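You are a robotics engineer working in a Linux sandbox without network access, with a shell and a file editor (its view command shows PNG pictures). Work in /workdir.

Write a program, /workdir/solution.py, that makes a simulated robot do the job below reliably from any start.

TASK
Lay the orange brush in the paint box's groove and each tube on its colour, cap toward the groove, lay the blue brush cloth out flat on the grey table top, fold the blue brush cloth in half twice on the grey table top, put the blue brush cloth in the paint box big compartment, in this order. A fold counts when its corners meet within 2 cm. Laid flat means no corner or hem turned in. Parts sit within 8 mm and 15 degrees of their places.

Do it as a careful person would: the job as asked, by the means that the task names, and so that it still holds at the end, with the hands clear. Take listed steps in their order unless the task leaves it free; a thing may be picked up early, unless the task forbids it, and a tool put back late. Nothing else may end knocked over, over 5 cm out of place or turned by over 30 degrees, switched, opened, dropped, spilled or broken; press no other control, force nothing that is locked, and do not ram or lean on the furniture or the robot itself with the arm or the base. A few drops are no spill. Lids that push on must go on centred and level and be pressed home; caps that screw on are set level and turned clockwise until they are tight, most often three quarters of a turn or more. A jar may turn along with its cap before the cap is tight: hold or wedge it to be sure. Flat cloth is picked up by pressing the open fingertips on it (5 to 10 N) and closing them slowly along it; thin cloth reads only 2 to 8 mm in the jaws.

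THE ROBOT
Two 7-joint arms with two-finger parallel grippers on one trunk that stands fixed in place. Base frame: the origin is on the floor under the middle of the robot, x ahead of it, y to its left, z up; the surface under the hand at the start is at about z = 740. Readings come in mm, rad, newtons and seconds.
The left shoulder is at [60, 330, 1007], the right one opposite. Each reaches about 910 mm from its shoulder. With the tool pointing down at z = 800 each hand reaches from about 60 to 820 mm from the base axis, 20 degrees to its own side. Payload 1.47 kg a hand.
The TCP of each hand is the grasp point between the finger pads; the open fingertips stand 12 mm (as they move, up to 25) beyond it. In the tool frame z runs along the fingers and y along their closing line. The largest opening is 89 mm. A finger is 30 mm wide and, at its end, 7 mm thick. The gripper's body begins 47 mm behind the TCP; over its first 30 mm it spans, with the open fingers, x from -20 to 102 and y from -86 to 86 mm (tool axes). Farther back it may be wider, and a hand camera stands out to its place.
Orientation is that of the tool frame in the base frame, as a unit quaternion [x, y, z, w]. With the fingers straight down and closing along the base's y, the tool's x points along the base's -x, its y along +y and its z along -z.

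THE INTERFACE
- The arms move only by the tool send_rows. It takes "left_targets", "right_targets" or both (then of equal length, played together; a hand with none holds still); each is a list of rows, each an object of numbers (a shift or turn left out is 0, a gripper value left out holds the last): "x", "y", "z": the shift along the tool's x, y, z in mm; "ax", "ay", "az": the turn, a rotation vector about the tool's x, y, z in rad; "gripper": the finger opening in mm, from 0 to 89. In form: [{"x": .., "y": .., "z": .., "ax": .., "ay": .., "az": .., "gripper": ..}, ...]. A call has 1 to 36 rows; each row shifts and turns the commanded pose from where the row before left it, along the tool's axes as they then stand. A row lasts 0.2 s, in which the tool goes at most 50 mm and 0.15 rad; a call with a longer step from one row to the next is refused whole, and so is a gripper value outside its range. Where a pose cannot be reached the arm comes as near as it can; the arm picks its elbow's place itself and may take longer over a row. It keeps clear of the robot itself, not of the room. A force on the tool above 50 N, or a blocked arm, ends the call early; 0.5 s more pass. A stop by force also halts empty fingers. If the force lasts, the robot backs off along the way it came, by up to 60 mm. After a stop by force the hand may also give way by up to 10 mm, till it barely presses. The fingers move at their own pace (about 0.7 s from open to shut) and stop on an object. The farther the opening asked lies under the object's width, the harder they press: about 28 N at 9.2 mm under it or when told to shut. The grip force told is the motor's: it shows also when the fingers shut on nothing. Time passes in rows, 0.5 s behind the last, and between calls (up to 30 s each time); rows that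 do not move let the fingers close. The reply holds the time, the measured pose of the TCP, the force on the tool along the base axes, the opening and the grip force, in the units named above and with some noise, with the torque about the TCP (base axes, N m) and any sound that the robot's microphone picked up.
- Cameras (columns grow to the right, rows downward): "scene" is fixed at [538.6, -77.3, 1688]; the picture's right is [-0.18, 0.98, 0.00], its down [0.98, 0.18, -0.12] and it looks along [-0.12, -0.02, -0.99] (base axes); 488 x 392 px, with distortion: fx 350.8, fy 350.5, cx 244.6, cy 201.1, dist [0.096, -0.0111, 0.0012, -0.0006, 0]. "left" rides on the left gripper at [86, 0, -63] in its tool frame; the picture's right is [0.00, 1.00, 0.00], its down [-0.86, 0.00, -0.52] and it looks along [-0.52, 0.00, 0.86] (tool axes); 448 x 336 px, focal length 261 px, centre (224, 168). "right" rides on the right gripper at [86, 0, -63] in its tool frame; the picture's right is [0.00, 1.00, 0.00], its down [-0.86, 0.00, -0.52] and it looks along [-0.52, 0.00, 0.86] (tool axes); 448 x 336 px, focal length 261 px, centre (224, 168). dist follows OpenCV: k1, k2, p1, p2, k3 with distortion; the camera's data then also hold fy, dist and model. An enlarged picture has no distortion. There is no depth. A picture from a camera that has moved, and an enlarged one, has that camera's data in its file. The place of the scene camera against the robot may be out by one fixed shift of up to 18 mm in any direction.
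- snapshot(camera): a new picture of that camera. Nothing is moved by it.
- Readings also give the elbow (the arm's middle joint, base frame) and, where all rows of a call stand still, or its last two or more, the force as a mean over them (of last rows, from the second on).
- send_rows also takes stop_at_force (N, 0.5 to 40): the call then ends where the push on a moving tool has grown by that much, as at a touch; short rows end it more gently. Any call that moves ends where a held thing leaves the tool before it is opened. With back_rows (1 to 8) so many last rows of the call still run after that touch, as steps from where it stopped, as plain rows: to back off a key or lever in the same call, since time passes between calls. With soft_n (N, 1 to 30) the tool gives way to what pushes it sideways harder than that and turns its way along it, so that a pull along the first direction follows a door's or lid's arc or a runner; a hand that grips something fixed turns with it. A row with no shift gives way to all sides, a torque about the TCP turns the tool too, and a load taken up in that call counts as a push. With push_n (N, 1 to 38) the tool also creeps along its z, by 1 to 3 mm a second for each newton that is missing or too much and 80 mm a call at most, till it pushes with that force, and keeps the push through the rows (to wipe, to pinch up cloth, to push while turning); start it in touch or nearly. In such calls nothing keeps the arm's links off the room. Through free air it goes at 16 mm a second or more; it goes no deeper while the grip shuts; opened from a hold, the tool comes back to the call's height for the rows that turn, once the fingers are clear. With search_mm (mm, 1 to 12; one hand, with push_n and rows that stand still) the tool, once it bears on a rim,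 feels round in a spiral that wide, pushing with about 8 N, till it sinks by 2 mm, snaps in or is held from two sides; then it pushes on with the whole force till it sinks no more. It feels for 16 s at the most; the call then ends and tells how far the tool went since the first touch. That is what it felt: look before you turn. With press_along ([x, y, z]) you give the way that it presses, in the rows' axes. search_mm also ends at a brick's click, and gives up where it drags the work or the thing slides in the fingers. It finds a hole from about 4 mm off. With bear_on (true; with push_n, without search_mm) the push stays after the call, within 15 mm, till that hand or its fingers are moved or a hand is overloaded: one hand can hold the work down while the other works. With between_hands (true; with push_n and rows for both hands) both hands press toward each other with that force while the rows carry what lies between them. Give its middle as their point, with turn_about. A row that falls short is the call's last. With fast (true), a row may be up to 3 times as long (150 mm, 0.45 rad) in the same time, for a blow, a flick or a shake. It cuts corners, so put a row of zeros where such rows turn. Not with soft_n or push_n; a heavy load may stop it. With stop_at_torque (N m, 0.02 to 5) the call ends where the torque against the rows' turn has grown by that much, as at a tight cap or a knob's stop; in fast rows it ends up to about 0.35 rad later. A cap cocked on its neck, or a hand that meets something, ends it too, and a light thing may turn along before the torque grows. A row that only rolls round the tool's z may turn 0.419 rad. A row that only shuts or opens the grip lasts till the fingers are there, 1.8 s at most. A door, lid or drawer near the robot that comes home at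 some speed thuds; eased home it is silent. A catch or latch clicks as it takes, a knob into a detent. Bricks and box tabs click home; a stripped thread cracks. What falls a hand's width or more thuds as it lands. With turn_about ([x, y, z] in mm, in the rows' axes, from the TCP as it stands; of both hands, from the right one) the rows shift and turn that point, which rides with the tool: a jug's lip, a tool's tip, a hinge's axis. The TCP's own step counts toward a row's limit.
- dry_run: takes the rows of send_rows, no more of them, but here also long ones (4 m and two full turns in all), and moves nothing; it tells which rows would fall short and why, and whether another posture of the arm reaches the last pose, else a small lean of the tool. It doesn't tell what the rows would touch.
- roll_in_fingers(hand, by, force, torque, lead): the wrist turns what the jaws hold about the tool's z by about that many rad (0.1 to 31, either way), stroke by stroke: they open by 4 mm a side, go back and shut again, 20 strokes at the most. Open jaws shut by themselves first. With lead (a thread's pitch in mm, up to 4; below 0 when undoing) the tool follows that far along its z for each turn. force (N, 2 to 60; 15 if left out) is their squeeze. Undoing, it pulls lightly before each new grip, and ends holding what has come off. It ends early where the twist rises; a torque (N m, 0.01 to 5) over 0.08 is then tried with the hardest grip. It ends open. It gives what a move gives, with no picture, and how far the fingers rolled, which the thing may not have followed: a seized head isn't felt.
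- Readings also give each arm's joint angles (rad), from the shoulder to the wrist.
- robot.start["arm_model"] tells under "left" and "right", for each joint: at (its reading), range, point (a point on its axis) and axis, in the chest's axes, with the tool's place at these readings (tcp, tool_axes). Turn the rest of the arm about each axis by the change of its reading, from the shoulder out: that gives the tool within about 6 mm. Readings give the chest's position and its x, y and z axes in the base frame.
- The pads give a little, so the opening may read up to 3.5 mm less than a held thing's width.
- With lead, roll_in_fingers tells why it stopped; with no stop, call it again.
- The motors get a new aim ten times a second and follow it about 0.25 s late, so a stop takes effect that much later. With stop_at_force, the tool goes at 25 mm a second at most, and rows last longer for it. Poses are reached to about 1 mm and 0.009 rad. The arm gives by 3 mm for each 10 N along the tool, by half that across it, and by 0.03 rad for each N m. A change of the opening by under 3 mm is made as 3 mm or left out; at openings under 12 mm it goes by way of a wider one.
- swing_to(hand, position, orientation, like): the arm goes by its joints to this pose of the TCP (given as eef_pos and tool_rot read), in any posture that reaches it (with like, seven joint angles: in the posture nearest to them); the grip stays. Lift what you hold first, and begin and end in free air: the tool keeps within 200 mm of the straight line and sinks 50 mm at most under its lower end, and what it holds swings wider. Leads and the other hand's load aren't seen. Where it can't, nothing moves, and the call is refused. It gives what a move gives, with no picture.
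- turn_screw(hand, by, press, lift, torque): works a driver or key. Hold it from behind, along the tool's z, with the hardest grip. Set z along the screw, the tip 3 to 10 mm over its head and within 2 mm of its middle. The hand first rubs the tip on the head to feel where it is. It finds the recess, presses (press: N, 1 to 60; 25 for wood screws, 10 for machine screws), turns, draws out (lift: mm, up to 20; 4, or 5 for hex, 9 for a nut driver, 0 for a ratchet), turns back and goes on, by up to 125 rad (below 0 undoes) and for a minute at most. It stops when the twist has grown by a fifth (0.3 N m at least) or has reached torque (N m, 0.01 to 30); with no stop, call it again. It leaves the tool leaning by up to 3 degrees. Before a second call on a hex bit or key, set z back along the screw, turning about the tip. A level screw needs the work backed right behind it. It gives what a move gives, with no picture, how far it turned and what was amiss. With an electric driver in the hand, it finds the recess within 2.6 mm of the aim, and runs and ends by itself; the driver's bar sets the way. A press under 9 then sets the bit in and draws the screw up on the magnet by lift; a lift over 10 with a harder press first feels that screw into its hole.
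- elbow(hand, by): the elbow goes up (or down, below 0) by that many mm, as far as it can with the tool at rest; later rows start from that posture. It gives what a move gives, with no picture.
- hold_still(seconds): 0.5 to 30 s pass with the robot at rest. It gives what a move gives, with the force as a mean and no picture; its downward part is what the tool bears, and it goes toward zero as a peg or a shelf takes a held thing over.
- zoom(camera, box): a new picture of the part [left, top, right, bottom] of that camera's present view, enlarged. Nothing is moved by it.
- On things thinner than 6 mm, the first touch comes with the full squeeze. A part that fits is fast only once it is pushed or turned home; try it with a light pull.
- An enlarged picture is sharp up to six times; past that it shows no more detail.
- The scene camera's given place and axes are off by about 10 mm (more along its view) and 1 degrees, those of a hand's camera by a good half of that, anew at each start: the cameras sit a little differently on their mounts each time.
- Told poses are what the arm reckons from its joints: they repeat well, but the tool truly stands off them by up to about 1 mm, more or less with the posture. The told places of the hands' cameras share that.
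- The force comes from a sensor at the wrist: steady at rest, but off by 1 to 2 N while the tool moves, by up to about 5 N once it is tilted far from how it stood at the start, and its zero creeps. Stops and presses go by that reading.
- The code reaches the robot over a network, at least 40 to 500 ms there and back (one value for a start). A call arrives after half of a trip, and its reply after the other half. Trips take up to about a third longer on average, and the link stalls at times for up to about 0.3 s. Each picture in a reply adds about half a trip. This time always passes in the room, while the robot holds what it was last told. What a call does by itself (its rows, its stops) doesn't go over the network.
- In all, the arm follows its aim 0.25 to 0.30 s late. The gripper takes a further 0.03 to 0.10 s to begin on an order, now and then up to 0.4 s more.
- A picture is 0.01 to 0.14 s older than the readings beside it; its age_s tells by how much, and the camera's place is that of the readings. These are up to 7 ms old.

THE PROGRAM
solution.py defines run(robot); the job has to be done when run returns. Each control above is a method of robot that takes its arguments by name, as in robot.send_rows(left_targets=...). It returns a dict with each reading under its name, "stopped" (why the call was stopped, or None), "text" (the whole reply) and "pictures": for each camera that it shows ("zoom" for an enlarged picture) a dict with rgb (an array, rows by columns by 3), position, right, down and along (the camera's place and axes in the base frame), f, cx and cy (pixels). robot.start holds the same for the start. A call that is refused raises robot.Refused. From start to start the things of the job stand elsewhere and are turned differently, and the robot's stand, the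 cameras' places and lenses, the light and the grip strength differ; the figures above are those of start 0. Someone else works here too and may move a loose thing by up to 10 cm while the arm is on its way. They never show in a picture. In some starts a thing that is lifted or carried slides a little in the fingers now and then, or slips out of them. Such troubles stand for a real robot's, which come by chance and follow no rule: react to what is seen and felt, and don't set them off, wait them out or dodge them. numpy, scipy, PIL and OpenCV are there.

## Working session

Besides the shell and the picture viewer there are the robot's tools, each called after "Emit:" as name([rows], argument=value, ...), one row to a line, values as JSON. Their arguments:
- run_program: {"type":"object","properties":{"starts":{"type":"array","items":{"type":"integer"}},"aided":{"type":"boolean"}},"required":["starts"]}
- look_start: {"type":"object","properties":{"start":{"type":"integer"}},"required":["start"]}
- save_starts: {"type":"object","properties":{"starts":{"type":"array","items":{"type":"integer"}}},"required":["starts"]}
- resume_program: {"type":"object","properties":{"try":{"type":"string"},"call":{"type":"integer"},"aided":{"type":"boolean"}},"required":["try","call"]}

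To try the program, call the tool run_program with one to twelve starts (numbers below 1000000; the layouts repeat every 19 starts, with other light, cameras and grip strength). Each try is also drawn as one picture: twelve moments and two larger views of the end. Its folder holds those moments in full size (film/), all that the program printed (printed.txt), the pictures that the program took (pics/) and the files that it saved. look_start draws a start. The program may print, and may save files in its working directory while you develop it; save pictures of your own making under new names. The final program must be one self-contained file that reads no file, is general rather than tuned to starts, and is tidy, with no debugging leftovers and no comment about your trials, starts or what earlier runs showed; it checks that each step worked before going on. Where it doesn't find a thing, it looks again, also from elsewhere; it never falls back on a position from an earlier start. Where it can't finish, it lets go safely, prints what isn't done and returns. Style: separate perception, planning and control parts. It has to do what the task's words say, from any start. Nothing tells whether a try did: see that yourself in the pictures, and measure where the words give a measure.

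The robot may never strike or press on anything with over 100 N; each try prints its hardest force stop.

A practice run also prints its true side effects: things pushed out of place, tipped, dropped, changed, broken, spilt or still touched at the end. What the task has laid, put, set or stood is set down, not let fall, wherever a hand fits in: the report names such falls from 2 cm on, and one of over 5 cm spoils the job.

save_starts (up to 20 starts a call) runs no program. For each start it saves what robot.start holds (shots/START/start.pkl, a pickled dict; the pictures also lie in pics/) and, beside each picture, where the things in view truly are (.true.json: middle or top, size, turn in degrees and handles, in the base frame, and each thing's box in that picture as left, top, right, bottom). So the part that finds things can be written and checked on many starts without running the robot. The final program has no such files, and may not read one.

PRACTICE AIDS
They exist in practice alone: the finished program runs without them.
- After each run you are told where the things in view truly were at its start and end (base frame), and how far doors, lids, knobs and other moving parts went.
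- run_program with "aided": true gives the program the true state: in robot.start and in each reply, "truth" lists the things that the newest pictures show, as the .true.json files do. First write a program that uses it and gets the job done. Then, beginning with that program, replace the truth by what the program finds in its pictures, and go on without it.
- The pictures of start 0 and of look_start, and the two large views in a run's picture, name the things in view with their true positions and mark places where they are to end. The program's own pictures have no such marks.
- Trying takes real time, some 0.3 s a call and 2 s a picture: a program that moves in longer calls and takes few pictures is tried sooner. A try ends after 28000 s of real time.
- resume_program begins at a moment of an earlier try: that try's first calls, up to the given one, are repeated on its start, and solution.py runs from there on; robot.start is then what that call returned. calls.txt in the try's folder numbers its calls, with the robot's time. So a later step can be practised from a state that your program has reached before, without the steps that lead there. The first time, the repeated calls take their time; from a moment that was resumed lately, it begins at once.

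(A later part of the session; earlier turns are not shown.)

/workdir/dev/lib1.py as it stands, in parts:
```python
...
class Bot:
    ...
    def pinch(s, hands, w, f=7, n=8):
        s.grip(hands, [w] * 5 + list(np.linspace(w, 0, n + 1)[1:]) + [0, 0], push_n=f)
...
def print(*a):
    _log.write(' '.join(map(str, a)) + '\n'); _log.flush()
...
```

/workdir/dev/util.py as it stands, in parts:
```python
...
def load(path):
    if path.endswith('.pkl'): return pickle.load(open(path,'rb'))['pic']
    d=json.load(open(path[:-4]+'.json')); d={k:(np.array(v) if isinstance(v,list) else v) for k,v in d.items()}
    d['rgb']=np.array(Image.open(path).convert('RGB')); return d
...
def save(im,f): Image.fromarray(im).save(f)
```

Emit:
run_program(starts=[0,1,2,3,4,6,7,9,10,11,12,18], aided=true)

```text
start 0: the program ran to its end; ended at 184 s after 82 calls; force stops 0; side effects: none; picture: runs/016_start0/film.png
truly, at the start (base frame, mm): white small tube middle [548.0, 146.0, 754.0], turned -90.0 degrees; yellow small tube middle [444.0, 14.0, 754.0], turned 90.0 degrees; red small tube middle [548.0, 15.0, 754.0], turned 90.0 degrees; green small tube middle [444.0, 146.0, 754.0], turned -90.0 degrees; blue small tube middle [496.0, 14.0, 754.0], turned 90.0 degrees; black small tube middle [496.0, 146.0, 754.0], turned -90.0 degrees; blue brush cloth middle [714.0, 22.0, 747.0], its own corners [[559.0, 201.0, 751.0], [513.0, -79.0, 741.0], [867.0, -151.0, 741.0], [907.0, 149.0, 741.0]], 100% lying open; grey table top top [573.0, -370.0, 740.0], turned 90.0 degrees; paint box big compartment top [512.0, 80.0, 746.0], turned -90.0 degrees; canvas key middle [441.0, 319.0, 759.0], turned -180.0 degrees; canvas key middle [389.0, 319.0, 759.0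], turned -180.0 degrees; paint box middle [438.0, 80.0, 753.0], turned -90.0 degrees; canvas key middle [493.0, 319.0, 759.0], turned -180.0 degrees; canvas key middle [337.0, 319.0, 759.0], turned -180.0 degrees; key rest middle [415.0, 355.0, 748.0], turned -90.0 degrees; canvas key middle [441.0, 399.0, 759.0], turned -180.0 degrees
truly, at the end (base frame, mm): white small tube middle [548.0, 146.0, 754.0], turned -90.0 degrees; yellow small tube middle [444.0, 14.0, 754.0], turned 90.0 degrees; red small tube middle [548.0, 15.0, 754.0], turned 90.0 degrees; green small tube middle [444.0, 146.0, 754.0], turned -90.0 degrees; blue small tube middle [496.0, 14.0, 754.0], turned 90.0 degrees; black small tube middle [496.0, 146.0, 754.0], turned -90.0 degrees; orange brush middle [589.0, 81.0, 752.0], turned -90.0 degrees; blue brush cloth middle [536.0, -249.0, 742.0], its own corners [[604.0, -86.0, 743.0], [628.0, -385.0, 742.0], [625.0, -396.0, 741.0], [610.0, -97.0, 741.0]], 52% lying open; grey table top top [573.0, -370.0, 740.0], turned 90.0 degrees; paint box big compartment top [512.0, 80.0, 746.0], turned -90.0 degrees; yellow t-shirt middle [644.0, -530.0, 775.0], its own corners (two of the hem, then the upper outer ends) [[564.0, -525.0, 742.0], [639.0, -507.0, 741.0], [661.0, -628.0, 741.0], [584.0, -457.0, 743.0]], the middle of its top edge [736.0, -582.0, 742.0], 17% lying open; canvas key middle [337.0, 399.0, 759.0], turned -180.0 degrees; canvas key middle [389.0, 399.0, 759.0], turned -180.0 degrees; canvas key middle [441.0, 399.0, 759.0], turned -180.0 degrees; canvas key middle [337.0, 319.0, 759.0], turned -180.0 degrees; canvas key middle [389.0, 319.0, 759.0], turned -180.0 degrees

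start 1: the program ran to its end; ended at 183 s after 82 calls; force stops 0; side effects: none; picture: runs/016_start1/film.png
truly, at the start (base frame, mm): white small tube middle [548.0, 246.0, 754.0], turned -90.0 degrees; yellow small tube middle [444.0, 114.0, 754.0], turned 90.0 degrees; red small tube middle [548.0, 114.0, 754.0], turned 90.0 degrees; green small tube middle [444.0, 246.0, 754.0], turned -90.0 degrees; blue small tube middle [496.0, 114.0, 754.0], turned 90.0 degrees; black small tube middle [496.0, 246.0, 754.0], turned -90.0 degrees; orange brush middle [589.0, 180.0, 752.0], turned -90.0 degrees; blue brush cloth middle [754.0, 210.0, 745.0], its own corners [[567.0, 351.0, 741.0], [580.0, 63.0, 752.0], [932.0, 63.0, 741.0], [928.0, 365.0, 741.0]], 100% lying open; grey table top top [572.0, -270.0, 740.0], turned 90.0 degrees; paint box big compartment top [512.0, 180.0, 746.0], turned -90.0 degrees; canvas key middle [441.0, 419.0, 759.0], turned -180.0 degrees; canvas key middle [493.0, 419.0, 759.0], turned -180.0 degrees; canvas key middle [389.0, 419.0, 759.0], turned -180.0 degrees; key rest middle [415.0, 455.0, 748.0], turned -90.0 degrees; canvas key middle [337.0, 419.0, 759.0], turned -180.0 degrees; canvas key middle [441.0, 499.0, 759.0], turned 180.0 degrees
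truly, at the end (base frame, mm): white small tube middle [547.0, 262.0, 754.0], turned -89.0 degrees; yellow small tube middle [445.0, 130.0, 754.0], turned 91.0 degrees; red small tube middle [549.0, 131.0, 754.0], turned 91.0 degrees; green small tube middle [443.0, 261.0, 754.0], turned -89.0 degrees; blue small tube middle [497.0, 130.0, 754.0], turned 91.0 degrees; black small tube middle [495.0, 261.0, 754.0], turned -89.0 degrees; orange brush middle [589.0, 198.0, 752.0], turned -89.0 degrees; blue brush cloth middle [533.0, -141.0, 743.0], its own corners [[655.0, -29.0, 741.0], [559.0, -293.0, 758.0], [591.0, -292.0, 741.0], [633.0, 5.0, 741.0]], 51% lying open; grey table top top [572.0, -270.0, 740.0], turned 90.0 degrees; paint box big compartment top [512.0, 197.0, 746.0], turned -89.0 degrees; canvas key middle [337.0, 499.0, 759.0], turned 180.0 degrees; canvas key middle [337.0, 419.0, 759.0], turned -180.0 degrees; canvas key middle [389.0, 499.0, 759.0], turned 180.0 degrees; canvas key middle [389.0, 419.0, 759.0], turned -180.0 degrees; canvas key middle [441.0, 499.0, 759.0], turned 180.0 degrees; key rest middle [415.0, 455.0, 748.0], turned -90.0 degrees

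start 2: the program ran to its end; ended at 186 s after 82 calls; force stops 0; side effects: none; picture: runs/016_start2/film.png
truly, at the start (base frame, mm): white small tube middle [548.0, 246.0, 754.0], turned -90.0 degrees; yellow small tube middle [444.0, 114.0, 754.0], turned 90.0 degrees; red small tube middle [548.0, 114.0, 754.0], turned 90.0 degrees; green small tube middle [444.0, 246.0, 754.0], turned -90.0 degrees; blue small tube middle [496.0, 114.0, 754.0], turned 90.0 degrees; black small tube middle [496.0, 246.0, 754.0], turned -90.0 degrees; orange brush middle [589.0, 180.0, 752.0], turned -90.0 degrees; blue brush cloth middle [725.0, 129.0, 746.0], its own corners [[531.0, 264.0, 764.0], [553.0, -23.0, 741.0], [915.0, -2.0, 741.0], [882.0, 299.0, 741.0]], 100% lying open; grey table top top [573.0, -270.0, 740.0], turned 90.0 degrees; paint box big compartment top [512.0, 180.0, 746.0], turned -90.0 degrees; canvas key middle [389.0, 419.0, 759.0], turned -180.0 degrees; canvas key middle [441.0, 419.0, 759.0], turned -180.0 degrees; canvas key middle [337.0, 419.0, 759.0], turned -180.0 degrees; canvas key middle [493.0, 419.0, 759.0], turned -180.0 degrees; key rest middle [415.0, 455.0, 748.0], turned -90.0 degrees; canvas key middle [389.0, 499.0, 759.0], turned 180.0 degrees
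truly, at the end (base frame, mm): white small tube middle [548.0, 246.0, 754.0], turned -90.0 degrees; yellow small tube middle [444.0, 114.0, 754.0], turned 90.0 degrees; red small tube middle [548.0, 114.0, 754.0], turned 90.0 degrees; green small tube middle [444.0, 246.0, 754.0], turned -90.0 degrees; blue small tube middle [496.0, 114.0, 754.0], turned 90.0 degrees; black small tube middle [496.0, 246.0, 754.0], turned -90.0 degrees; orange brush middle [589.0, 180.0, 752.0], turned -90.0 degrees; blue brush cloth middle [529.0, -160.0, 743.0], its own corners [[603.0, -6.0, 744.0], [613.0, -306.0, 744.0], [611.0, -307.0, 741.0], [611.0, -6.0, 741.0]], 51% lying open; grey table top top [573.0, -270.0, 740.0], turned 90.0 degrees; paint box big compartment top [512.0, 180.0, 746.0], turned -90.0 degrees; canvas key middle [337.0, 499.0, 759.0], turned 180.0 degrees; yellow t-shirt middle [644.0, -430.0, 775.0], its own corners (two of the hem, then the upper outer ends) [[563.0, -426.0, 742.0], [639.0, -407.0, 741.0], [660.0, -528.0, 741.0], [583.0, -357.0, 743.0]], the middle of its top edge [735.0, -483.0, 742.0], 17% lying open; canvas key middle [337.0, 419.0, 759.0], turned -180.0 degrees; canvas key middle [389.0, 499.0, 759.0], turned 180.0 degrees; canvas key middle [389.0, 419.0, 759.0], turned -180.0 degrees; canvas key middle [441.0, 499.0, 759.0], turned 180.0 degrees

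start 3: the program ran to its end; ended at 176 s after 82 calls; force stops 0; side effects: none; picture: runs/016_start3/film.png
truly, at the start (base frame, mm): white small tube middle [548.0, 296.0, 754.0], turned -90.0 degrees; yellow small tube middle [444.0, 164.0, 754.0], turned 90.0 degrees; red small tube middle [548.0, 164.0, 754.0], turned 90.0 degrees; green small tube middle [444.0, 296.0, 754.0], turned -90.0 degrees; blue small tube middle [496.0, 164.0, 754.0], turned 90.0 degrees; black small tube middle [496.0, 296.0, 754.0], turned -90.0 degrees; orange brush middle [589.0, 230.0, 752.0], turned -90.0 degrees; blue brush cloth middle [763.0, 214.0, 745.0], its own corners [[576.0, 348.0, 747.0], [597.0, 60.0, 741.0], [928.0, 82.0, 741.0], [923.0, 381.0, 741.0]], 99% lying open; grey table top top [573.0, -220.0, 740.0], turned 90.0 degrees; paint box big compartment top [512.0, 230.0, 746.0], turned -90.0 degrees; paint box middle [438.0, 230.0, 753.0], turned -90.0 degrees; canvas key middle [389.0, 469.0, 759.0], turned -180.0 degrees; canvas key middle [337.0, 469.0, 759.0], turned -180.0 degrees; canvas key middle [441.0, 469.0, 759.0], turned -180.0 degrees; canvas key middle [493.0, 469.0, 759.0], turned -180.0 degrees; key rest middle [415.0, 505.0, 748.0], turned -90.0 degrees
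truly, at the end (base frame, mm): white small tube middle [548.0, 298.0, 754.0], turned -90.0 degrees; yellow small tube middle [444.0, 166.0, 754.0], turned 90.0 degrees; red small tube middle [548.0, 166.0, 754.0], turned 90.0 degrees; green small tube middle [444.0, 297.0, 754.0], turned -90.0 degrees; blue small tube middle [496.0, 166.0, 754.0], turned 90.0 degrees; black small tube middle [496.0, 298.0, 754.0], turned -90.0 degrees; orange brush middle [589.0, 232.0, 752.0], turned -90.0 degrees; blue brush cloth middle [530.0, -90.0, 742.0], its own corners [[614.0, 61.0, 741.0], [612.0, -236.0, 743.0], [616.0, -236.0, 741.0], [607.0, 66.0, 741.0]], 52% lying open; grey table top top [573.0, -220.0, 740.0], turned 90.0 degrees; paint box big compartment top [512.0, 232.0, 746.0], turned -90.0 degrees; canvas key middle [337.0, 469.0, 759.0], turned -180.0 degrees; canvas key middle [389.0, 469.0, 759.0], turned -180.0 degrees; yellow t-shirt middle [644.0, -380.0, 775.0], its own corners (two of the hem, then the upper outer ends) [[563.0, -376.0, 742.0], [639.0, -357.0, 741.0], [660.0, -478.0, 741.0], [583.0, -307.0, 743.0]], the middle of its top edge [735.0, -433.0, 742.0], 17% lying open; canvas key middle [337.0, 549.0, 759.0], turned 180.0 degrees; canvas key middle [389.0, 549.0, 759.0], turned 180.0 degrees; canvas key middle [441.0, 469.0, 759.0], turned -180.0 degrees

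start 4: the program ran to its end; ended at 167 s after 82 calls; force stops 0; side effects: none; picture: runs/016_start4/film.png
truly, at the start (base frame, mm): white small tube middle [548.0, 246.0, 754.0], turned -90.0 degrees; yellow small tube middle [444.0, 114.0, 754.0], turned 90.0 degrees; red small tube middle [548.0, 115.0, 754.0], turned 90.0 degrees; green small tube middle [444.0, 246.0, 754.0], turned -90.0 degrees; blue small tube middle [496.0, 114.0, 754.0], turned 90.0 degrees; black small tube middle [496.0, 246.0, 754.0], turned -90.0 degrees; blue brush cloth middle [736.0, 174.0, 746.0], its own corners [[571.0, 346.0, 761.0], [543.0, 53.0, 766.0], [896.0, 6.0, 741.0], [926.0, 307.0, 741.0]], 100% lying open; grey table top top [573.0, -270.0, 740.0], turned 90.0 degrees; paint box big compartment top [512.0, 180.0, 746.0], turned -90.0 degrees; canvas key middle [493.0, 419.0, 759.0], turned -180.0 degrees; canvas key middle [441.0, 419.0, 759.0], turned -180.0 degrees; paint box middle [438.0, 180.0, 753.0], turned -90.0 degrees; canvas key middle [493.0, 499.0, 759.0], turned -180.0 degrees; key rest middle [415.0, 455.0, 748.0], turned -90.0 degrees; canvas key middle [441.0, 499.0, 759.0], turned -180.0 degrees; canvas key middle [337.0, 419.0, 759.0], turned -180.0 degrees
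truly, at the end (base frame, mm): white small tube middle [547.0, 263.0, 754.0], turned -89.0 degrees; yellow small tube middle [446.0, 129.0, 754.0], turned 92.0 degrees; red small tube middle [550.0, 132.0, 754.0], turned 91.0 degrees; green small tube middle [443.0, 260.0, 754.0], turned -89.0 degrees; blue small tube middle [498.0, 131.0, 754.0], turned 92.0 degrees; black small tube middle [495.0, 262.0, 754.0], turned -89.0 degrees; orange brush middle [589.0, 199.0, 752.0], turned -89.0 degrees; blue brush cloth middle [535.0, -131.0, 742.0], its own corners [[619.0, 18.0, 743.0], [610.0, -279.0, 744.0], [615.0, -276.0, 741.0], [619.0, 16.0, 741.0]], 51% lying open; grey table top top [573.0, -270.0, 740.0], turned 90.0 degrees; paint box big compartment top [512.0, 197.0, 746.0], turned -89.0 degrees; canvas key middle [337.0, 419.0, 759.0], turned -180.0 degrees; canvas key middle [389.0, 419.0, 759.0], turned -180.0 degrees; yellow t-shirt middle [644.0, -430.0, 775.0], its own corners (two of the hem, then the upper outer ends) [[564.0, -425.0, 742.0], [639.0, -407.0, 741.0], [661.0, -528.0, 741.0], [583.0, -357.0, 743.0]], the middle of its top edge [736.0, -482.0, 742.0], 17% lying open; key rest middle [415.0, 455.0, 748.0], turned -90.0 degrees; canvas key middle [441.0, 419.0, 759.0], turned -180.0 degrees; canvas key middle [493.0, 419.0, 759.0], turned -180.0 degrees

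start 6: the program ran to its end; ended at 167 s after 82 calls; force stops 0; side effects: none; picture: runs/016_start6/film.png
truly, at the start (base frame, mm): white small tube middle [548.0, 246.0, 754.0], turned -90.0 degrees; yellow small tube middle [444.0, 114.0, 754.0], turned 90.0 degrees; red small tube middle [548.0, 115.0, 754.0], turned 90.0 degrees; green small tube middle [444.0, 246.0, 754.0], turned -90.0 degrees; blue small tube middle [496.0, 114.0, 754.0], turned 90.0 degrees; black small tube middle [496.0, 246.0, 754.0], turned -90.0 degrees; blue brush cloth middle [738.0, 120.0, 745.0], its own corners [[575.0, 291.0, 748.0], [542.0, 3.0, 741.0], [900.0, -44.0, 741.0], [925.0, 257.0, 741.0]], 100% lying open; grey table top top [573.0, -270.0, 740.0], turned 90.0 degrees; paint box big compartment top [512.0, 180.0, 746.0], turned -90.0 degrees; canvas key middle [441.0, 419.0, 759.0], turned -180.0 degrees; canvas key middle [389.0, 419.0, 759.0], turned -180.0 degrees; canvas key middle [493.0, 419.0, 759.0], turned -180.0 degrees; canvas key middle [337.0, 419.0, 759.0], turned -180.0 degrees; key rest middle [415.0, 455.0, 748.0], turned -90.0 degrees; canvas key middle [441.0, 499.0, 759.0], turned -180.0 degrees; canvas key middle [389.0, 499.0, 759.0], turned -180.0 degrees
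truly, at the end (base frame, mm): white small tube middle [548.0, 246.0, 754.0], turned -90.0 degrees; yellow small tube middle [444.0, 115.0, 754.0], turned 90.0 degrees; red small tube middle [548.0, 115.0, 754.0], turned 90.0 degrees; green small tube middle [444.0, 246.0, 754.0], turned -90.0 degrees; blue small tube middle [496.0, 115.0, 754.0], turned 90.0 degrees; black small tube middle [496.0, 246.0, 754.0], turned -90.0 degrees; orange brush middle [589.0, 181.0, 752.0], turned -90.0 degrees; blue brush cloth middle [540.0, -138.0, 742.0], its own corners [[607.0, 19.0, 743.0], [630.0, -281.0, 746.0], [632.0, -276.0, 741.0], [607.0, 22.0, 741.0]], 51% lying open; grey table top top [573.0, -270.0, 740.0], turned 90.0 degrees; paint box big compartment top [512.0, 180.0, 746.0], turned -90.0 degrees; yellow t-shirt middle [644.0, -430.0, 775.0], its own corners (two of the hem, then the upper outer ends) [[564.0, -425.0, 742.0], [639.0, -407.0, 741.0], [661.0, -528.0, 741.0], [583.0, -357.0, 743.0]], the middle of its top edge [736.0, -482.0, 742.0], 17% lying open; canvas key middle [389.0, 419.0, 759.0], turned -180.0 degrees; canvas key middle [441.0, 499.0, 759.0], turned -180.0 degrees; key rest middle [415.0, 455.0, 748.0], turned -90.0 degrees; canvas key middle [441.0, 419.0, 759.0], turned -180.0 degrees; canvas key middle [493.0, 499.0, 759.0], turned -180.0 degrees

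start 7: the program ran to its end; ended at 169 s after 82 calls; force stops 0; side effects: none; picture: runs/016_start7/film.png
truly, at the start (base frame, mm): white small tube middle [548.0, 246.0, 754.0], turned -90.0 degrees; yellow small tube middle [444.0, 114.0, 754.0], turned 90.0 degrees; red small tube middle [548.0, 114.0, 754.0], turned 90.0 degrees; green small tube middle [444.0, 246.0, 754.0], turned -90.0 degrees; blue small tube middle [496.0, 114.0, 754.0], turned 90.0 degrees; black small tube middle [496.0, 246.0, 754.0], turned -90.0 degrees; orange brush middle [589.0, 180.0, 752.0], turned -90.0 degrees; blue brush cloth middle [762.0, 202.0, 745.0], its own corners [[553.0, 308.0, 766.0], [617.0, 20.0, 754.0], [949.0, 104.0, 762.0], [902.0, 383.0, 741.0]], 98% lying open; grey table top top [572.0, -270.0, 740.0], turned 90.0 degrees; paint box big compartment top [512.0, 180.0, 746.0], turned -90.0 degrees; paint box middle [438.0, 180.0, 753.0], turned -90.0 degrees; canvas key middle [389.0, 419.0, 759.0], turned -180.0 degrees; canvas key middle [441.0, 419.0, 759.0], turned -180.0 degrees; canvas key middle [337.0, 419.0, 759.0], turned -180.0 degrees; canvas key middle [493.0, 419.0, 759.0], turned -180.0 degrees; key rest middle [415.0, 455.0, 748.0], turned -90.0 degrees
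truly, at the end (base frame, mm): white small tube middle [548.0, 246.0, 754.0], turned -90.0 degrees; yellow small tube middle [444.0, 115.0, 754.0], turned 90.0 degrees; red small tube middle [548.0, 115.0, 754.0], turned 90.0 degrees; green small tube middle [444.0, 246.0, 754.0], turned -90.0 degrees; blue small tube middle [496.0, 115.0, 754.0], turned 90.0 degrees; black small tube middle [496.0, 246.0, 754.0], turned -90.0 degrees; orange brush middle [589.0, 181.0, 752.0], turned -90.0 degrees; blue brush cloth middle [534.0, -158.0, 743.0], its own corners [[609.0, -4.0, 741.0], [619.0, -300.0, 748.0], [616.0, -305.0, 741.0], [611.0, -10.0, 741.0]], 50% lying open; grey table top top [572.0, -270.0, 740.0], turned 90.0 degrees; paint box big compartment top [512.0, 180.0, 746.0], turned -90.0 degrees; canvas key middle [337.0, 499.0, 759.0], turned 180.0 degrees; canvas key middle [337.0, 419.0, 759.0], turned -180.0 degrees; yellow t-shirt middle [644.0, -430.0, 775.0], its own corners (two of the hem, then the upper outer ends) [[563.0, -426.0, 742.0], [639.0, -407.0, 741.0], [660.0, -528.0, 741.0], [583.0, -357.0, 743.0]], the middle of its top edge [735.0, -483.0, 742.0], 17% lying open; canvas key middle [389.0, 499.0, 759.0], turned 180.0 degrees; canvas key middle [389.0, 419.0, 759.0], turned -180.0 degrees; canvas key middle [441.0, 499.0, 759.0], turned 180.0 degrees

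start 9: the program ran to its end; ended at 172 s after 82 calls; force stops 0; side effects: none; picture: runs/016_start9/film.png
truly, at the start (base frame, mm): white small tube middle [548.0, 246.0, 754.0], turned -90.0 degrees; yellow small tube middle [444.0, 114.0, 754.0], turned 90.0 degrees; red small tube middle [548.0, 114.0, 754.0], turned 90.0 degrees; green small tube middle [444.0, 246.0, 754.0], turned -90.0 degrees; blue small tube middle [496.0, 114.0, 754.0], turned 90.0 degrees; black small tube middle [496.0, 246.0, 754.0], turned -90.0 degrees; blue brush cloth middle [726.0, 150.0, 746.0], its own corners [[528.0, 278.0, 756.0], [560.0, -7.0, 741.0], [920.0, 25.0, 741.0], [879.0, 324.0, 741.0]], 100% lying open; grey table top top [573.0, -270.0, 740.0], turned 90.0 degrees; paint box big compartment top [512.0, 180.0, 746.0], turned -90.0 degrees; canvas key middle [493.0, 419.0, 759.0], turned -180.0 degrees; canvas key middle [441.0, 419.0, 759.0], turned -180.0 degrees; paint box middle [438.0, 180.0, 753.0], turned -90.0 degrees; canvas key middle [389.0, 419.0, 759.0], turned -180.0 degrees; key rest middle [415.0, 455.0, 748.0], turned -90.0 degrees; canvas key middle [493.0, 499.0, 759.0], turned 180.0 degrees; canvas key middle [441.0, 499.0, 759.0], turned 180.0 degrees
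truly, at the end (base frame, mm): white small tube middle [546.0, 252.0, 754.0], turned -89.0 degrees; yellow small tube middle [445.0, 119.0, 754.0], turned 91.0 degrees; red small tube middle [549.0, 121.0, 754.0], turned 91.0 degrees; green small tube middle [442.0, 250.0, 754.0], turned -89.0 degrees; blue small tube middle [497.0, 120.0, 754.0], turned 91.0 degrees; black small tube middle [494.0, 251.0, 754.0], turned -89.0 degrees; orange brush middle [589.0, 188.0, 752.0], turned -89.0 degrees; blue brush cloth middle [536.0, -120.0, 743.0], its own corners [[634.0, 21.0, 741.0], [607.0, -267.0, 750.0], [609.0, -269.0, 741.0], [608.0, 27.0, 741.0]], 49% lying open; grey table top top [573.0, -270.0, 740.0], turned 90.0 degrees; paint box big compartment top [512.0, 186.0, 746.0], turned -89.0 degrees; canvas key middle [337.0, 499.0, 759.0], turned 180.0 degrees; canvas key middle [337.0, 419.0, 759.0], turned -180.0 degrees; canvas key middle [389.0, 499.0, 759.0], turned 180.0 degrees; canvas key middle [389.0, 419.0, 759.0], turned -180.0 degrees; canvas key middle [441.0, 499.0, 759.0], turned 180.0 degrees; yellow t-shirt middle [644.0, -430.0, 775.0], its own corners (two of the hem, then the upper outer ends) [[563.0, -426.0, 742.0], [639.0, -407.0, 741.0], [660.0, -528.0, 741.0], [583.0, -357.0, 743.0]], the middle of its top edge [735.0, -483.0, 742.0], 17% lying open

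start 10: the program ran to its end; ended at 183 s after 82 calls; force stops 0; side effects: none; picture: runs/016_start10/film.png
truly, at the start (base frame, mm): white small tube middle [548.0, 246.0, 754.0], turned -90.0 degrees; yellow small tube middle [444.0, 114.0, 754.0], turned 90.0 degrees; red small tube middle [548.0, 115.0, 754.0], turned 90.0 degrees; green small tube middle [444.0, 246.0, 754.0], turned -90.0 degrees; blue small tube middle [496.0, 114.0, 754.0], turned 90.0 degrees; black small tube middle [496.0, 246.0, 754.0], turned -90.0 degrees; orange brush middle [589.0, 181.0, 752.0], turned -90.0 degrees; blue brush cloth middle [764.0, 137.0, 744.0], its own corners [[617.0, 311.0, 760.0], [573.0, 25.0, 748.0], [930.0, -21.0, 741.0], [922.0, 274.0, 741.0]], 94% lying open; grey table top top [573.0, -270.0, 740.0], turned 90.0 degrees; paint box big compartment top [512.0, 180.0, 746.0], turned -90.0 degrees; canvas key middle [493.0, 419.0, 759.0], turned -180.0 degrees; canvas key middle [493.0, 499.0, 759.0], turned -180.0 degrees; canvas key middle [389.0, 419.0, 759.0], turned -180.0 degrees; key rest middle [415.0, 455.0, 748.0], turned -90.0 degrees; paint box middle [438.0, 180.0, 753.0], turned -90.0 degrees; canvas key middle [337.0, 419.0, 759.0], turned -180.0 degrees
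truly, at the end (base frame, mm): white small tube middle [546.0, 254.0, 754.0], turned -89.0 degrees; yellow small tube middle [445.0, 120.0, 754.0], turned 91.0 degrees; red small tube middle [549.0, 122.0, 754.0], turned 91.0 degrees; green small tube middle [442.0, 252.0, 754.0], turned -89.0 degrees; blue small tube middle [496.0, 121.0, 754.0], turned 91.0 degrees; black small tube middle [494.0, 253.0, 754.0], turned -89.0 degrees; orange brush middle [588.0, 190.0, 752.0], turned -89.0 degrees; blue brush cloth middle [535.0, -158.0, 743.0], its own corners [[612.0, -5.0, 745.0], [601.0, -300.0, 753.0], [617.0, -309.0, 741.0], [620.0, -12.0, 741.0]], 51% lying open; grey table top top [573.0, -270.0, 740.0], turned 90.0 degrees; paint box big compartment top [511.0, 188.0, 746.0], turned -89.0 degrees; yellow t-shirt middle [644.0, -430.0, 775.0], its own corners (two of the hem, then the upper outer ends) [[564.0, -425.0, 742.0], [639.0, -407.0, 741.0], [661.0, -528.0, 741.0], [583.0, -357.0, 743.0]], the middle of its top edge [736.0, -482.0, 742.0], 17% lying open; canvas key middle [337.0, 499.0, 759.0], turned -180.0 degrees; canvas key middle [337.0, 419.0, 759.0], turned -180.0 degrees; canvas key middle [389.0, 419.0, 759.0], turned -180.0 degrees; key rest middle [415.0, 455.0, 748.0], turned -90.0 degrees; canvas key middle [441.0, 419.0, 759.0], turned -180.0 degrees

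start 11: the program ran to its end; ended at 159 s after 82 calls; force stops 0; side effects: none; picture: runs/016_start11/film.png
truly, at the start (base frame, mm): white small tube middle [548.0, 246.0, 754.0], turned -90.0 degrees; yellow small tube middle [444.0, 114.0, 754.0], turned 90.0 degrees; red small tube middle [548.0, 115.0, 754.0], turned 90.0 degrees; green small tube middle [444.0, 246.0, 754.0], turned -90.0 degrees; blue small tube middle [496.0, 114.0, 754.0], turned 90.0 degrees; black small tube middle [496.0, 246.0, 754.0], turned -90.0 degrees; orange brush middle [589.0, 181.0, 752.0], turned -90.0 degrees; blue brush cloth middle [758.0, 189.0, 745.0], its own corners [[555.0, 305.0, 762.0], [613.0, 12.0, 763.0], [921.0, 68.0, 741.0], [907.0, 366.0, 741.0]], 96% lying open; grey table top top [573.0, -270.0, 740.0], turned 90.0 degrees; paint box big compartment top [512.0, 180.0, 746.0], turned -90.0 degrees; long stretcher bar middle [275.0, 760.0, 757.0], turned 90.0 degrees; canvas key middle [337.0, 499.0, 759.0], turned -180.0 degrees; canvas key middle [389.0, 499.0, 759.0], turned -180.0 degrees; canvas key middle [441.0, 499.0, 759.0], turned -180.0 degrees; canvas key middle [337.0, 419.0, 759.0], turned -180.0 degrees; key rest middle [415.0, 455.0, 748.0], turned -90.0 degrees
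truly, at the end (base frame, mm): white small tube middle [548.0, 251.0, 754.0], turned -90.0 degrees; yellow small tube middle [444.0, 119.0, 754.0], turned 90.0 degrees; red small tube middle [548.0, 119.0, 754.0], turned 90.0 degrees; green small tube middle [444.0, 251.0, 754.0], turned -90.0 degrees; blue small tube middle [496.0, 119.0, 754.0], turned 90.0 degrees; black small tube middle [496.0, 251.0, 754.0], turned -90.0 degrees; orange brush middle [589.0, 185.0, 752.0], turned -90.0 degrees; blue brush cloth middle [523.0, -137.0, 743.0], its own corners [[592.0, 20.0, 742.0], [596.0, -279.0, 747.0], [610.0, -278.0, 746.0], [599.0, 16.0, 741.0]], 52% lying open; grey table top top [573.0, -270.0, 740.0], turned 90.0 degrees; paint box big compartment top [512.0, 185.0, 746.0], turned -90.0 degrees; canvas key middle [337.0, 499.0, 759.0], turned -180.0 degrees; canvas key middle [337.0, 419.0, 759.0], turned -180.0 degrees; canvas key middle [389.0, 499.0, 759.0], turned -180.0 degrees; canvas key middle [389.0, 419.0, 759.0], turned -180.0 degrees; yellow t-shirt middle [644.0, -430.0, 775.0], its own corners (two of the hem, then the upper outer ends) [[564.0, -425.0, 742.0], [639.0, -407.0, 741.0], [661.0, -528.0, 741.0], [583.0, -357.0, 743.0]], the middle of its top edge [736.0, -482.0, 742.0], 17% lying open; canvas key middle [441.0, 499.0, 759.0], turned -180.0 degrees

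start 12: the program ran to its end; ended at 168 s after 82 calls; force stops 0; side effects: none; picture: runs/016_start12/film.png
truly, at the start (base frame, mm): white small tube middle [548.0, 246.0, 754.0], turned -90.0 degrees; yellow small tube middle [444.0, 114.0, 754.0], turned 90.0 degrees; red small tube middle [548.0, 115.0, 754.0], turned 90.0 degrees; green small tube middle [444.0, 246.0, 754.0], turned -90.0 degrees; blue small tube middle [496.0, 114.0, 754.0], turned 90.0 degrees; black small tube middle [496.0, 246.0, 754.0], turned -90.0 degrees; blue brush cloth middle [730.0, 127.0, 746.0], its own corners [[560.0, 292.0, 754.0], [538.0, 4.0, 741.0], [897.0, -32.0, 741.0], [912.0, 270.0, 741.0]], 100% lying open; grey table top top [573.0, -270.0, 740.0], turned 90.0 degrees; paint box big compartment top [512.0, 180.0, 746.0], turned -90.0 degrees; canvas key middle [389.0, 419.0, 759.0], turned -180.0 degrees; canvas key middle [337.0, 419.0, 759.0], turned -180.0 degrees; paint box middle [438.0, 180.0, 753.0], turned -90.0 degrees; canvas key middle [441.0, 419.0, 759.0], turned -180.0 degrees; canvas key middle [493.0, 419.0, 759.0], turned -180.0 degrees; key rest middle [415.0, 455.0, 748.0], turned -90.0 degrees; canvas key middle [389.0, 499.0, 759.0], turned -180.0 degrees
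truly, at the end (base frame, mm): white small tube middle [548.0, 246.0, 754.0], turned -90.0 degrees; yellow small tube middle [444.0, 115.0, 754.0], turned 90.0 degrees; red small tube middle [548.0, 115.0, 754.0], turned 90.0 degrees; green small tube middle [444.0, 246.0, 754.0], turned -90.0 degrees; blue small tube middle [496.0, 115.0, 754.0], turned 90.0 degrees; black small tube middle [496.0, 246.0, 754.0], turned -90.0 degrees; orange brush middle [589.0, 181.0, 752.0], turned -90.0 degrees; blue brush cloth middle [534.0, -156.0, 742.0], its own corners [[614.0, -2.0, 742.0], [618.0, -300.0, 750.0], [620.0, -303.0, 741.0], [613.0, -6.0, 741.0]], 51% lying open; grey table top top [573.0, -270.0, 740.0], turned 90.0 degrees; paint box big compartment top [512.0, 180.0, 746.0], turned -90.0 degrees; yellow t-shirt middle [644.0, -430.0, 775.0], its own corners (two of the hem, then the upper outer ends) [[564.0, -425.0, 742.0], [639.0, -407.0, 741.0], [661.0, -528.0, 741.0], [583.0, -357.0, 743.0]], the middle of its top edge [736.0, -482.0, 742.0], 17% lying open; canvas key middle [337.0, 499.0, 759.0], turned -180.0 degrees; canvas key middle [337.0, 419.0, 759.0], turned -180.0 degrees; canvas key middle [389.0, 499.0, 759.0], turned -180.0 degrees; canvas key middle [389.0, 419.0, 759.0], turned -180.0 degrees; canvas key middle [441.0, 499.0, 759.0], turned -180.0 degrees

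start 18: the program ran to its end; ended at 158 s after 82 calls; force stops 0; side effects: none; picture: runs/016_start18/film.png
truly, at the start (base frame, mm): white small tube middle [548.0, 196.0, 754.0], turned -90.0 degrees; yellow small tube middle [444.0, 64.0, 754.0], turned 90.0 degrees; red small tube middle [548.0, 65.0, 754.0], turned 90.0 degrees; green small tube middle [444.0, 196.0, 754.0], turned -90.0 degrees; blue small tube middle [496.0, 64.0, 754.0], turned 90.0 degrees; black small tube middle [496.0, 196.0, 754.0], turned -90.0 degrees; blue brush cloth middle [724.0, 151.0, 747.0], its own corners [[533.0, 292.0, 759.0], [552.0, 1.0, 768.0], [908.0, 12.0, 741.0], [888.0, 314.0, 741.0]], 100% lying open; grey table top top [573.0, -320.0, 740.0], turned 90.0 degrees; paint box big compartment top [512.0, 130.0, 746.0], turned -90.0 degrees; paint box middle [438.0, 130.0, 753.0], turned -90.0 degrees; canvas key middle [441.0, 369.0, 759.0], turned -180.0 degrees; canvas key middle [389.0, 369.0, 759.0], turned -180.0 degrees; canvas key middle [493.0, 369.0, 759.0], turned -180.0 degrees; canvas key middle [337.0, 369.0, 759.0], turned -180.0 degrees; key rest middle [415.0, 405.0, 748.0], turned -90.0 degrees; canvas key middle [441.0, 449.0, 759.0], turned -180.0 degrees
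truly, at the end (base frame, mm): white small tube middle [548.0, 196.0, 754.0], turned -90.0 degrees; yellow small tube middle [444.0, 64.0, 754.0], turned 90.0 degrees; red small tube middle [548.0, 65.0, 754.0], turned 90.0 degrees; green small tube middle [444.0, 196.0, 754.0], turned -90.0 degrees; blue small tube middle [496.0, 64.0, 754.0], turned 90.0 degrees; black small tube middle [496.0, 196.0, 754.0], turned -90.0 degrees; orange brush middle [589.0, 131.0, 752.0], turned -90.0 degrees; blue brush cloth middle [537.0, -201.0, 743.0], its own corners [[614.0, -50.0, 747.0], [616.0, -349.0, 741.0], [619.0, -341.0, 741.0], [611.0, -46.0, 741.0]], 50% lying open; grey table top top [573.0, -320.0, 740.0], turned 90.0 degrees; paint box big compartment top [512.0, 130.0, 746.0], turned -90.0 degrees; canvas key middle [337.0, 449.0, 759.0], turned -180.0 degrees; yellow t-shirt middle [644.0, -480.0, 775.0], its own corners (two of the hem, then the upper outer ends) [[564.0, -475.0, 742.0], [639.0, -457.0, 741.0], [661.0, -578.0, 741.0], [584.0, -407.0, 743.0]], the middle of its top edge [736.0, -532.0, 742.0], 17% lying open; canvas key middle [389.0, 449.0, 759.0], turned -180.0 degrees; canvas key middle [337.0, 369.0, 759.0], turned -180.0 degrees; canvas key middle [441.0, 449.0, 759.0], turned -180.0 degrees; canvas key middle [389.0, 369.0, 759.0], turned -180.0 degrees
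```

```bash
cd /workdir; python - <<'E'
import glob,re,collections
R=collections.defaultdict(list)
for d in glob.glob('runs/016_start*'):
    t=None
    for l in open(d+'/log.txt'):
        m=re.match(r'NOTE touch z (\S+) .* lever (\S+)',l)
        if m: t=m.groups()
        m=re.match(r'RESULT (\(.*\)) (\w) (\d+) (\S+) (\S+)',l)
        if m: R[m[1]].append((m[2],int(m[3]),float(m[4]),float(t[0]),int(float(t[1]))))
for k,v in sorted(R.items()):
    print(k); print('    ',' | '.join(f'{a}{b}: {c} ({d},{e})' for a,b,c,d,e in sorted(v)))
E
```

```text
(44, 48, 0.7, 9, 8, 0, 0)
     L35: 7.1 (-1.5,43) | L35: 14.4 (-1.9,31) | L98: 2.5 (-2.0,27) | L150: 0.0 (-1.6,35) | R35: 3.6 (-1.5,23) | R35: 13.0 (-2.1,32) | R98: 0.8 (-2.0,20) | R150: 1.6 (-0.8,-28)
(44, 56, 0, 12, 8, 0, 0)
     L35: 2.5 (-2.4,33) | L98: 2.6 (-2.7,33) | L150: 2.0 (-2.3,38) | L150: 2.9 (-2.3,38) | R35: 2.9 (-2.9,24) | R98: 2.6 (-3.2,14) | R150: 5.8 (-2.7,14) | R150: 6.0 (-2.6,12)
(44, 56, 0, 7, 18, 0, 0)
     L35: 2.3 (-0.7,33) | L98: 3.1 (-1.5,40) | L98: 3.3 (-2.0,32) | L150: 3.2 (-1.6,36) | R35: 6.1 (-1.5,36) | R98: 5.3 (-2.1,35) | R98: 7.5 (-2.1,34) | R150: 2.4 (-1.7,30)
(44, 56, 0, 7, 8, 0, 1)
     L35: 2.8 (-1.1,32) | L98: 2.6 (-1.6,38) | L98: 3.4 (-2.1,30) | L150: 3.7 (-1.3,33) | R35: 7.6 (-1.5,18) | R98: 8.0 (-2.4,34) | R98: 8.0 (-1.9,30) | R150: 5.5 (-1.6,23)
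(44, 56, 1.3, 12, 8, 0, 0)
     L35: 4.1 (-1.5,24) | L98: 3.1 (-1.8,26) | L150: 2.3 (-2.1,12) | L150: 3.2 (-1.9,20) | R35: 3.0 (-1.5,4) | R98: 3.1 (-2.0,0) | R150: 6.7 (-1.9,6) | R150: 12.2 (-2.1,8)
(44, 56, 1.3, 7, 8, 0, 0)
     L35: 2.9 (-1.4,34) | L35: 14.3 (-1.7,25) | L98: 3.6 (-1.4,32) | L150: 3.0 (-0.8,36) | R35: 2.9 (-1.7,24) | R35: 3.3 (-2.0,22) | R98: 8.4 (-1.4,12) | R150: 6.5 (-1.4,19)
(52, 44, 0, 12, 8, 0, 0)
     L35: 3.2 (-1.9,26) | L98: 4.8 (-1.2,35) | L98: 7.9 (-2.5,25) | L150: 2.5 (-1.5,32) | R35: 2.6 (-1.3,-9) | R98: 1.5 (-0.9,-8) | R98: 2.5 (-1.2,8) | R150: 0.0 (-0.9,-13)
(60, 72, 0.7, 9, 10, 0, 0)
     L35: 3.8 (-2.4,36) | L35: 4.2 (-2.4,35) | L98: 4.4 (-2.0,37) | L150: 11.5 (-2.0,42) | R35: 3.2 (-2.5,11) | R35: 4.9 (-2.7,15) | R98: 6.3 (-2.2,16) | R150: 5.9 (-2.2,11)
(66, 56, 0, 8, 8, 0, 0)
     L35: 2.4 (-1.0,-2) | L98: 13.7 (-1.2,21) | L150: 2.3 (-1.2,1) | L150: 5.3 (-1.5,5) | R35: 4.4 (-1.3,19) | R98: 3.4 (-0.7,-9) | R150: 2.4 (-1.3,-19) | R150: 5.2 (-1.1,-3)
```

```bash
cd /workdir; python - <<'E'
import sys,glob,re; sys.path.insert(0,'dev')
from util import *
ims=[]
for st in (0,1,2,3,4,6,7,9,10,11,12,18):
    d=f'runs/016_start{st}'; res=[l.split('RESULT')[1].strip().replace(' ','') for l in open(d+'/log.txt') if 'RESULT' in l]
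    for f,r in list(zip(sorted(glob.glob(d+'/p*pinch.pkl')),res))[:2]:
        im=cv2.resize(load(f)['rgb'],(320,240)); cv2.putText(im,r[:-4],(3,12),0,0.45,(255,255,0)); ims.append(im)
save(np.vstack([np.hstack(ims[i:i+4]) for i in range(0,24,4)]),'v/a.png')
E
```

```text
(no output)
```

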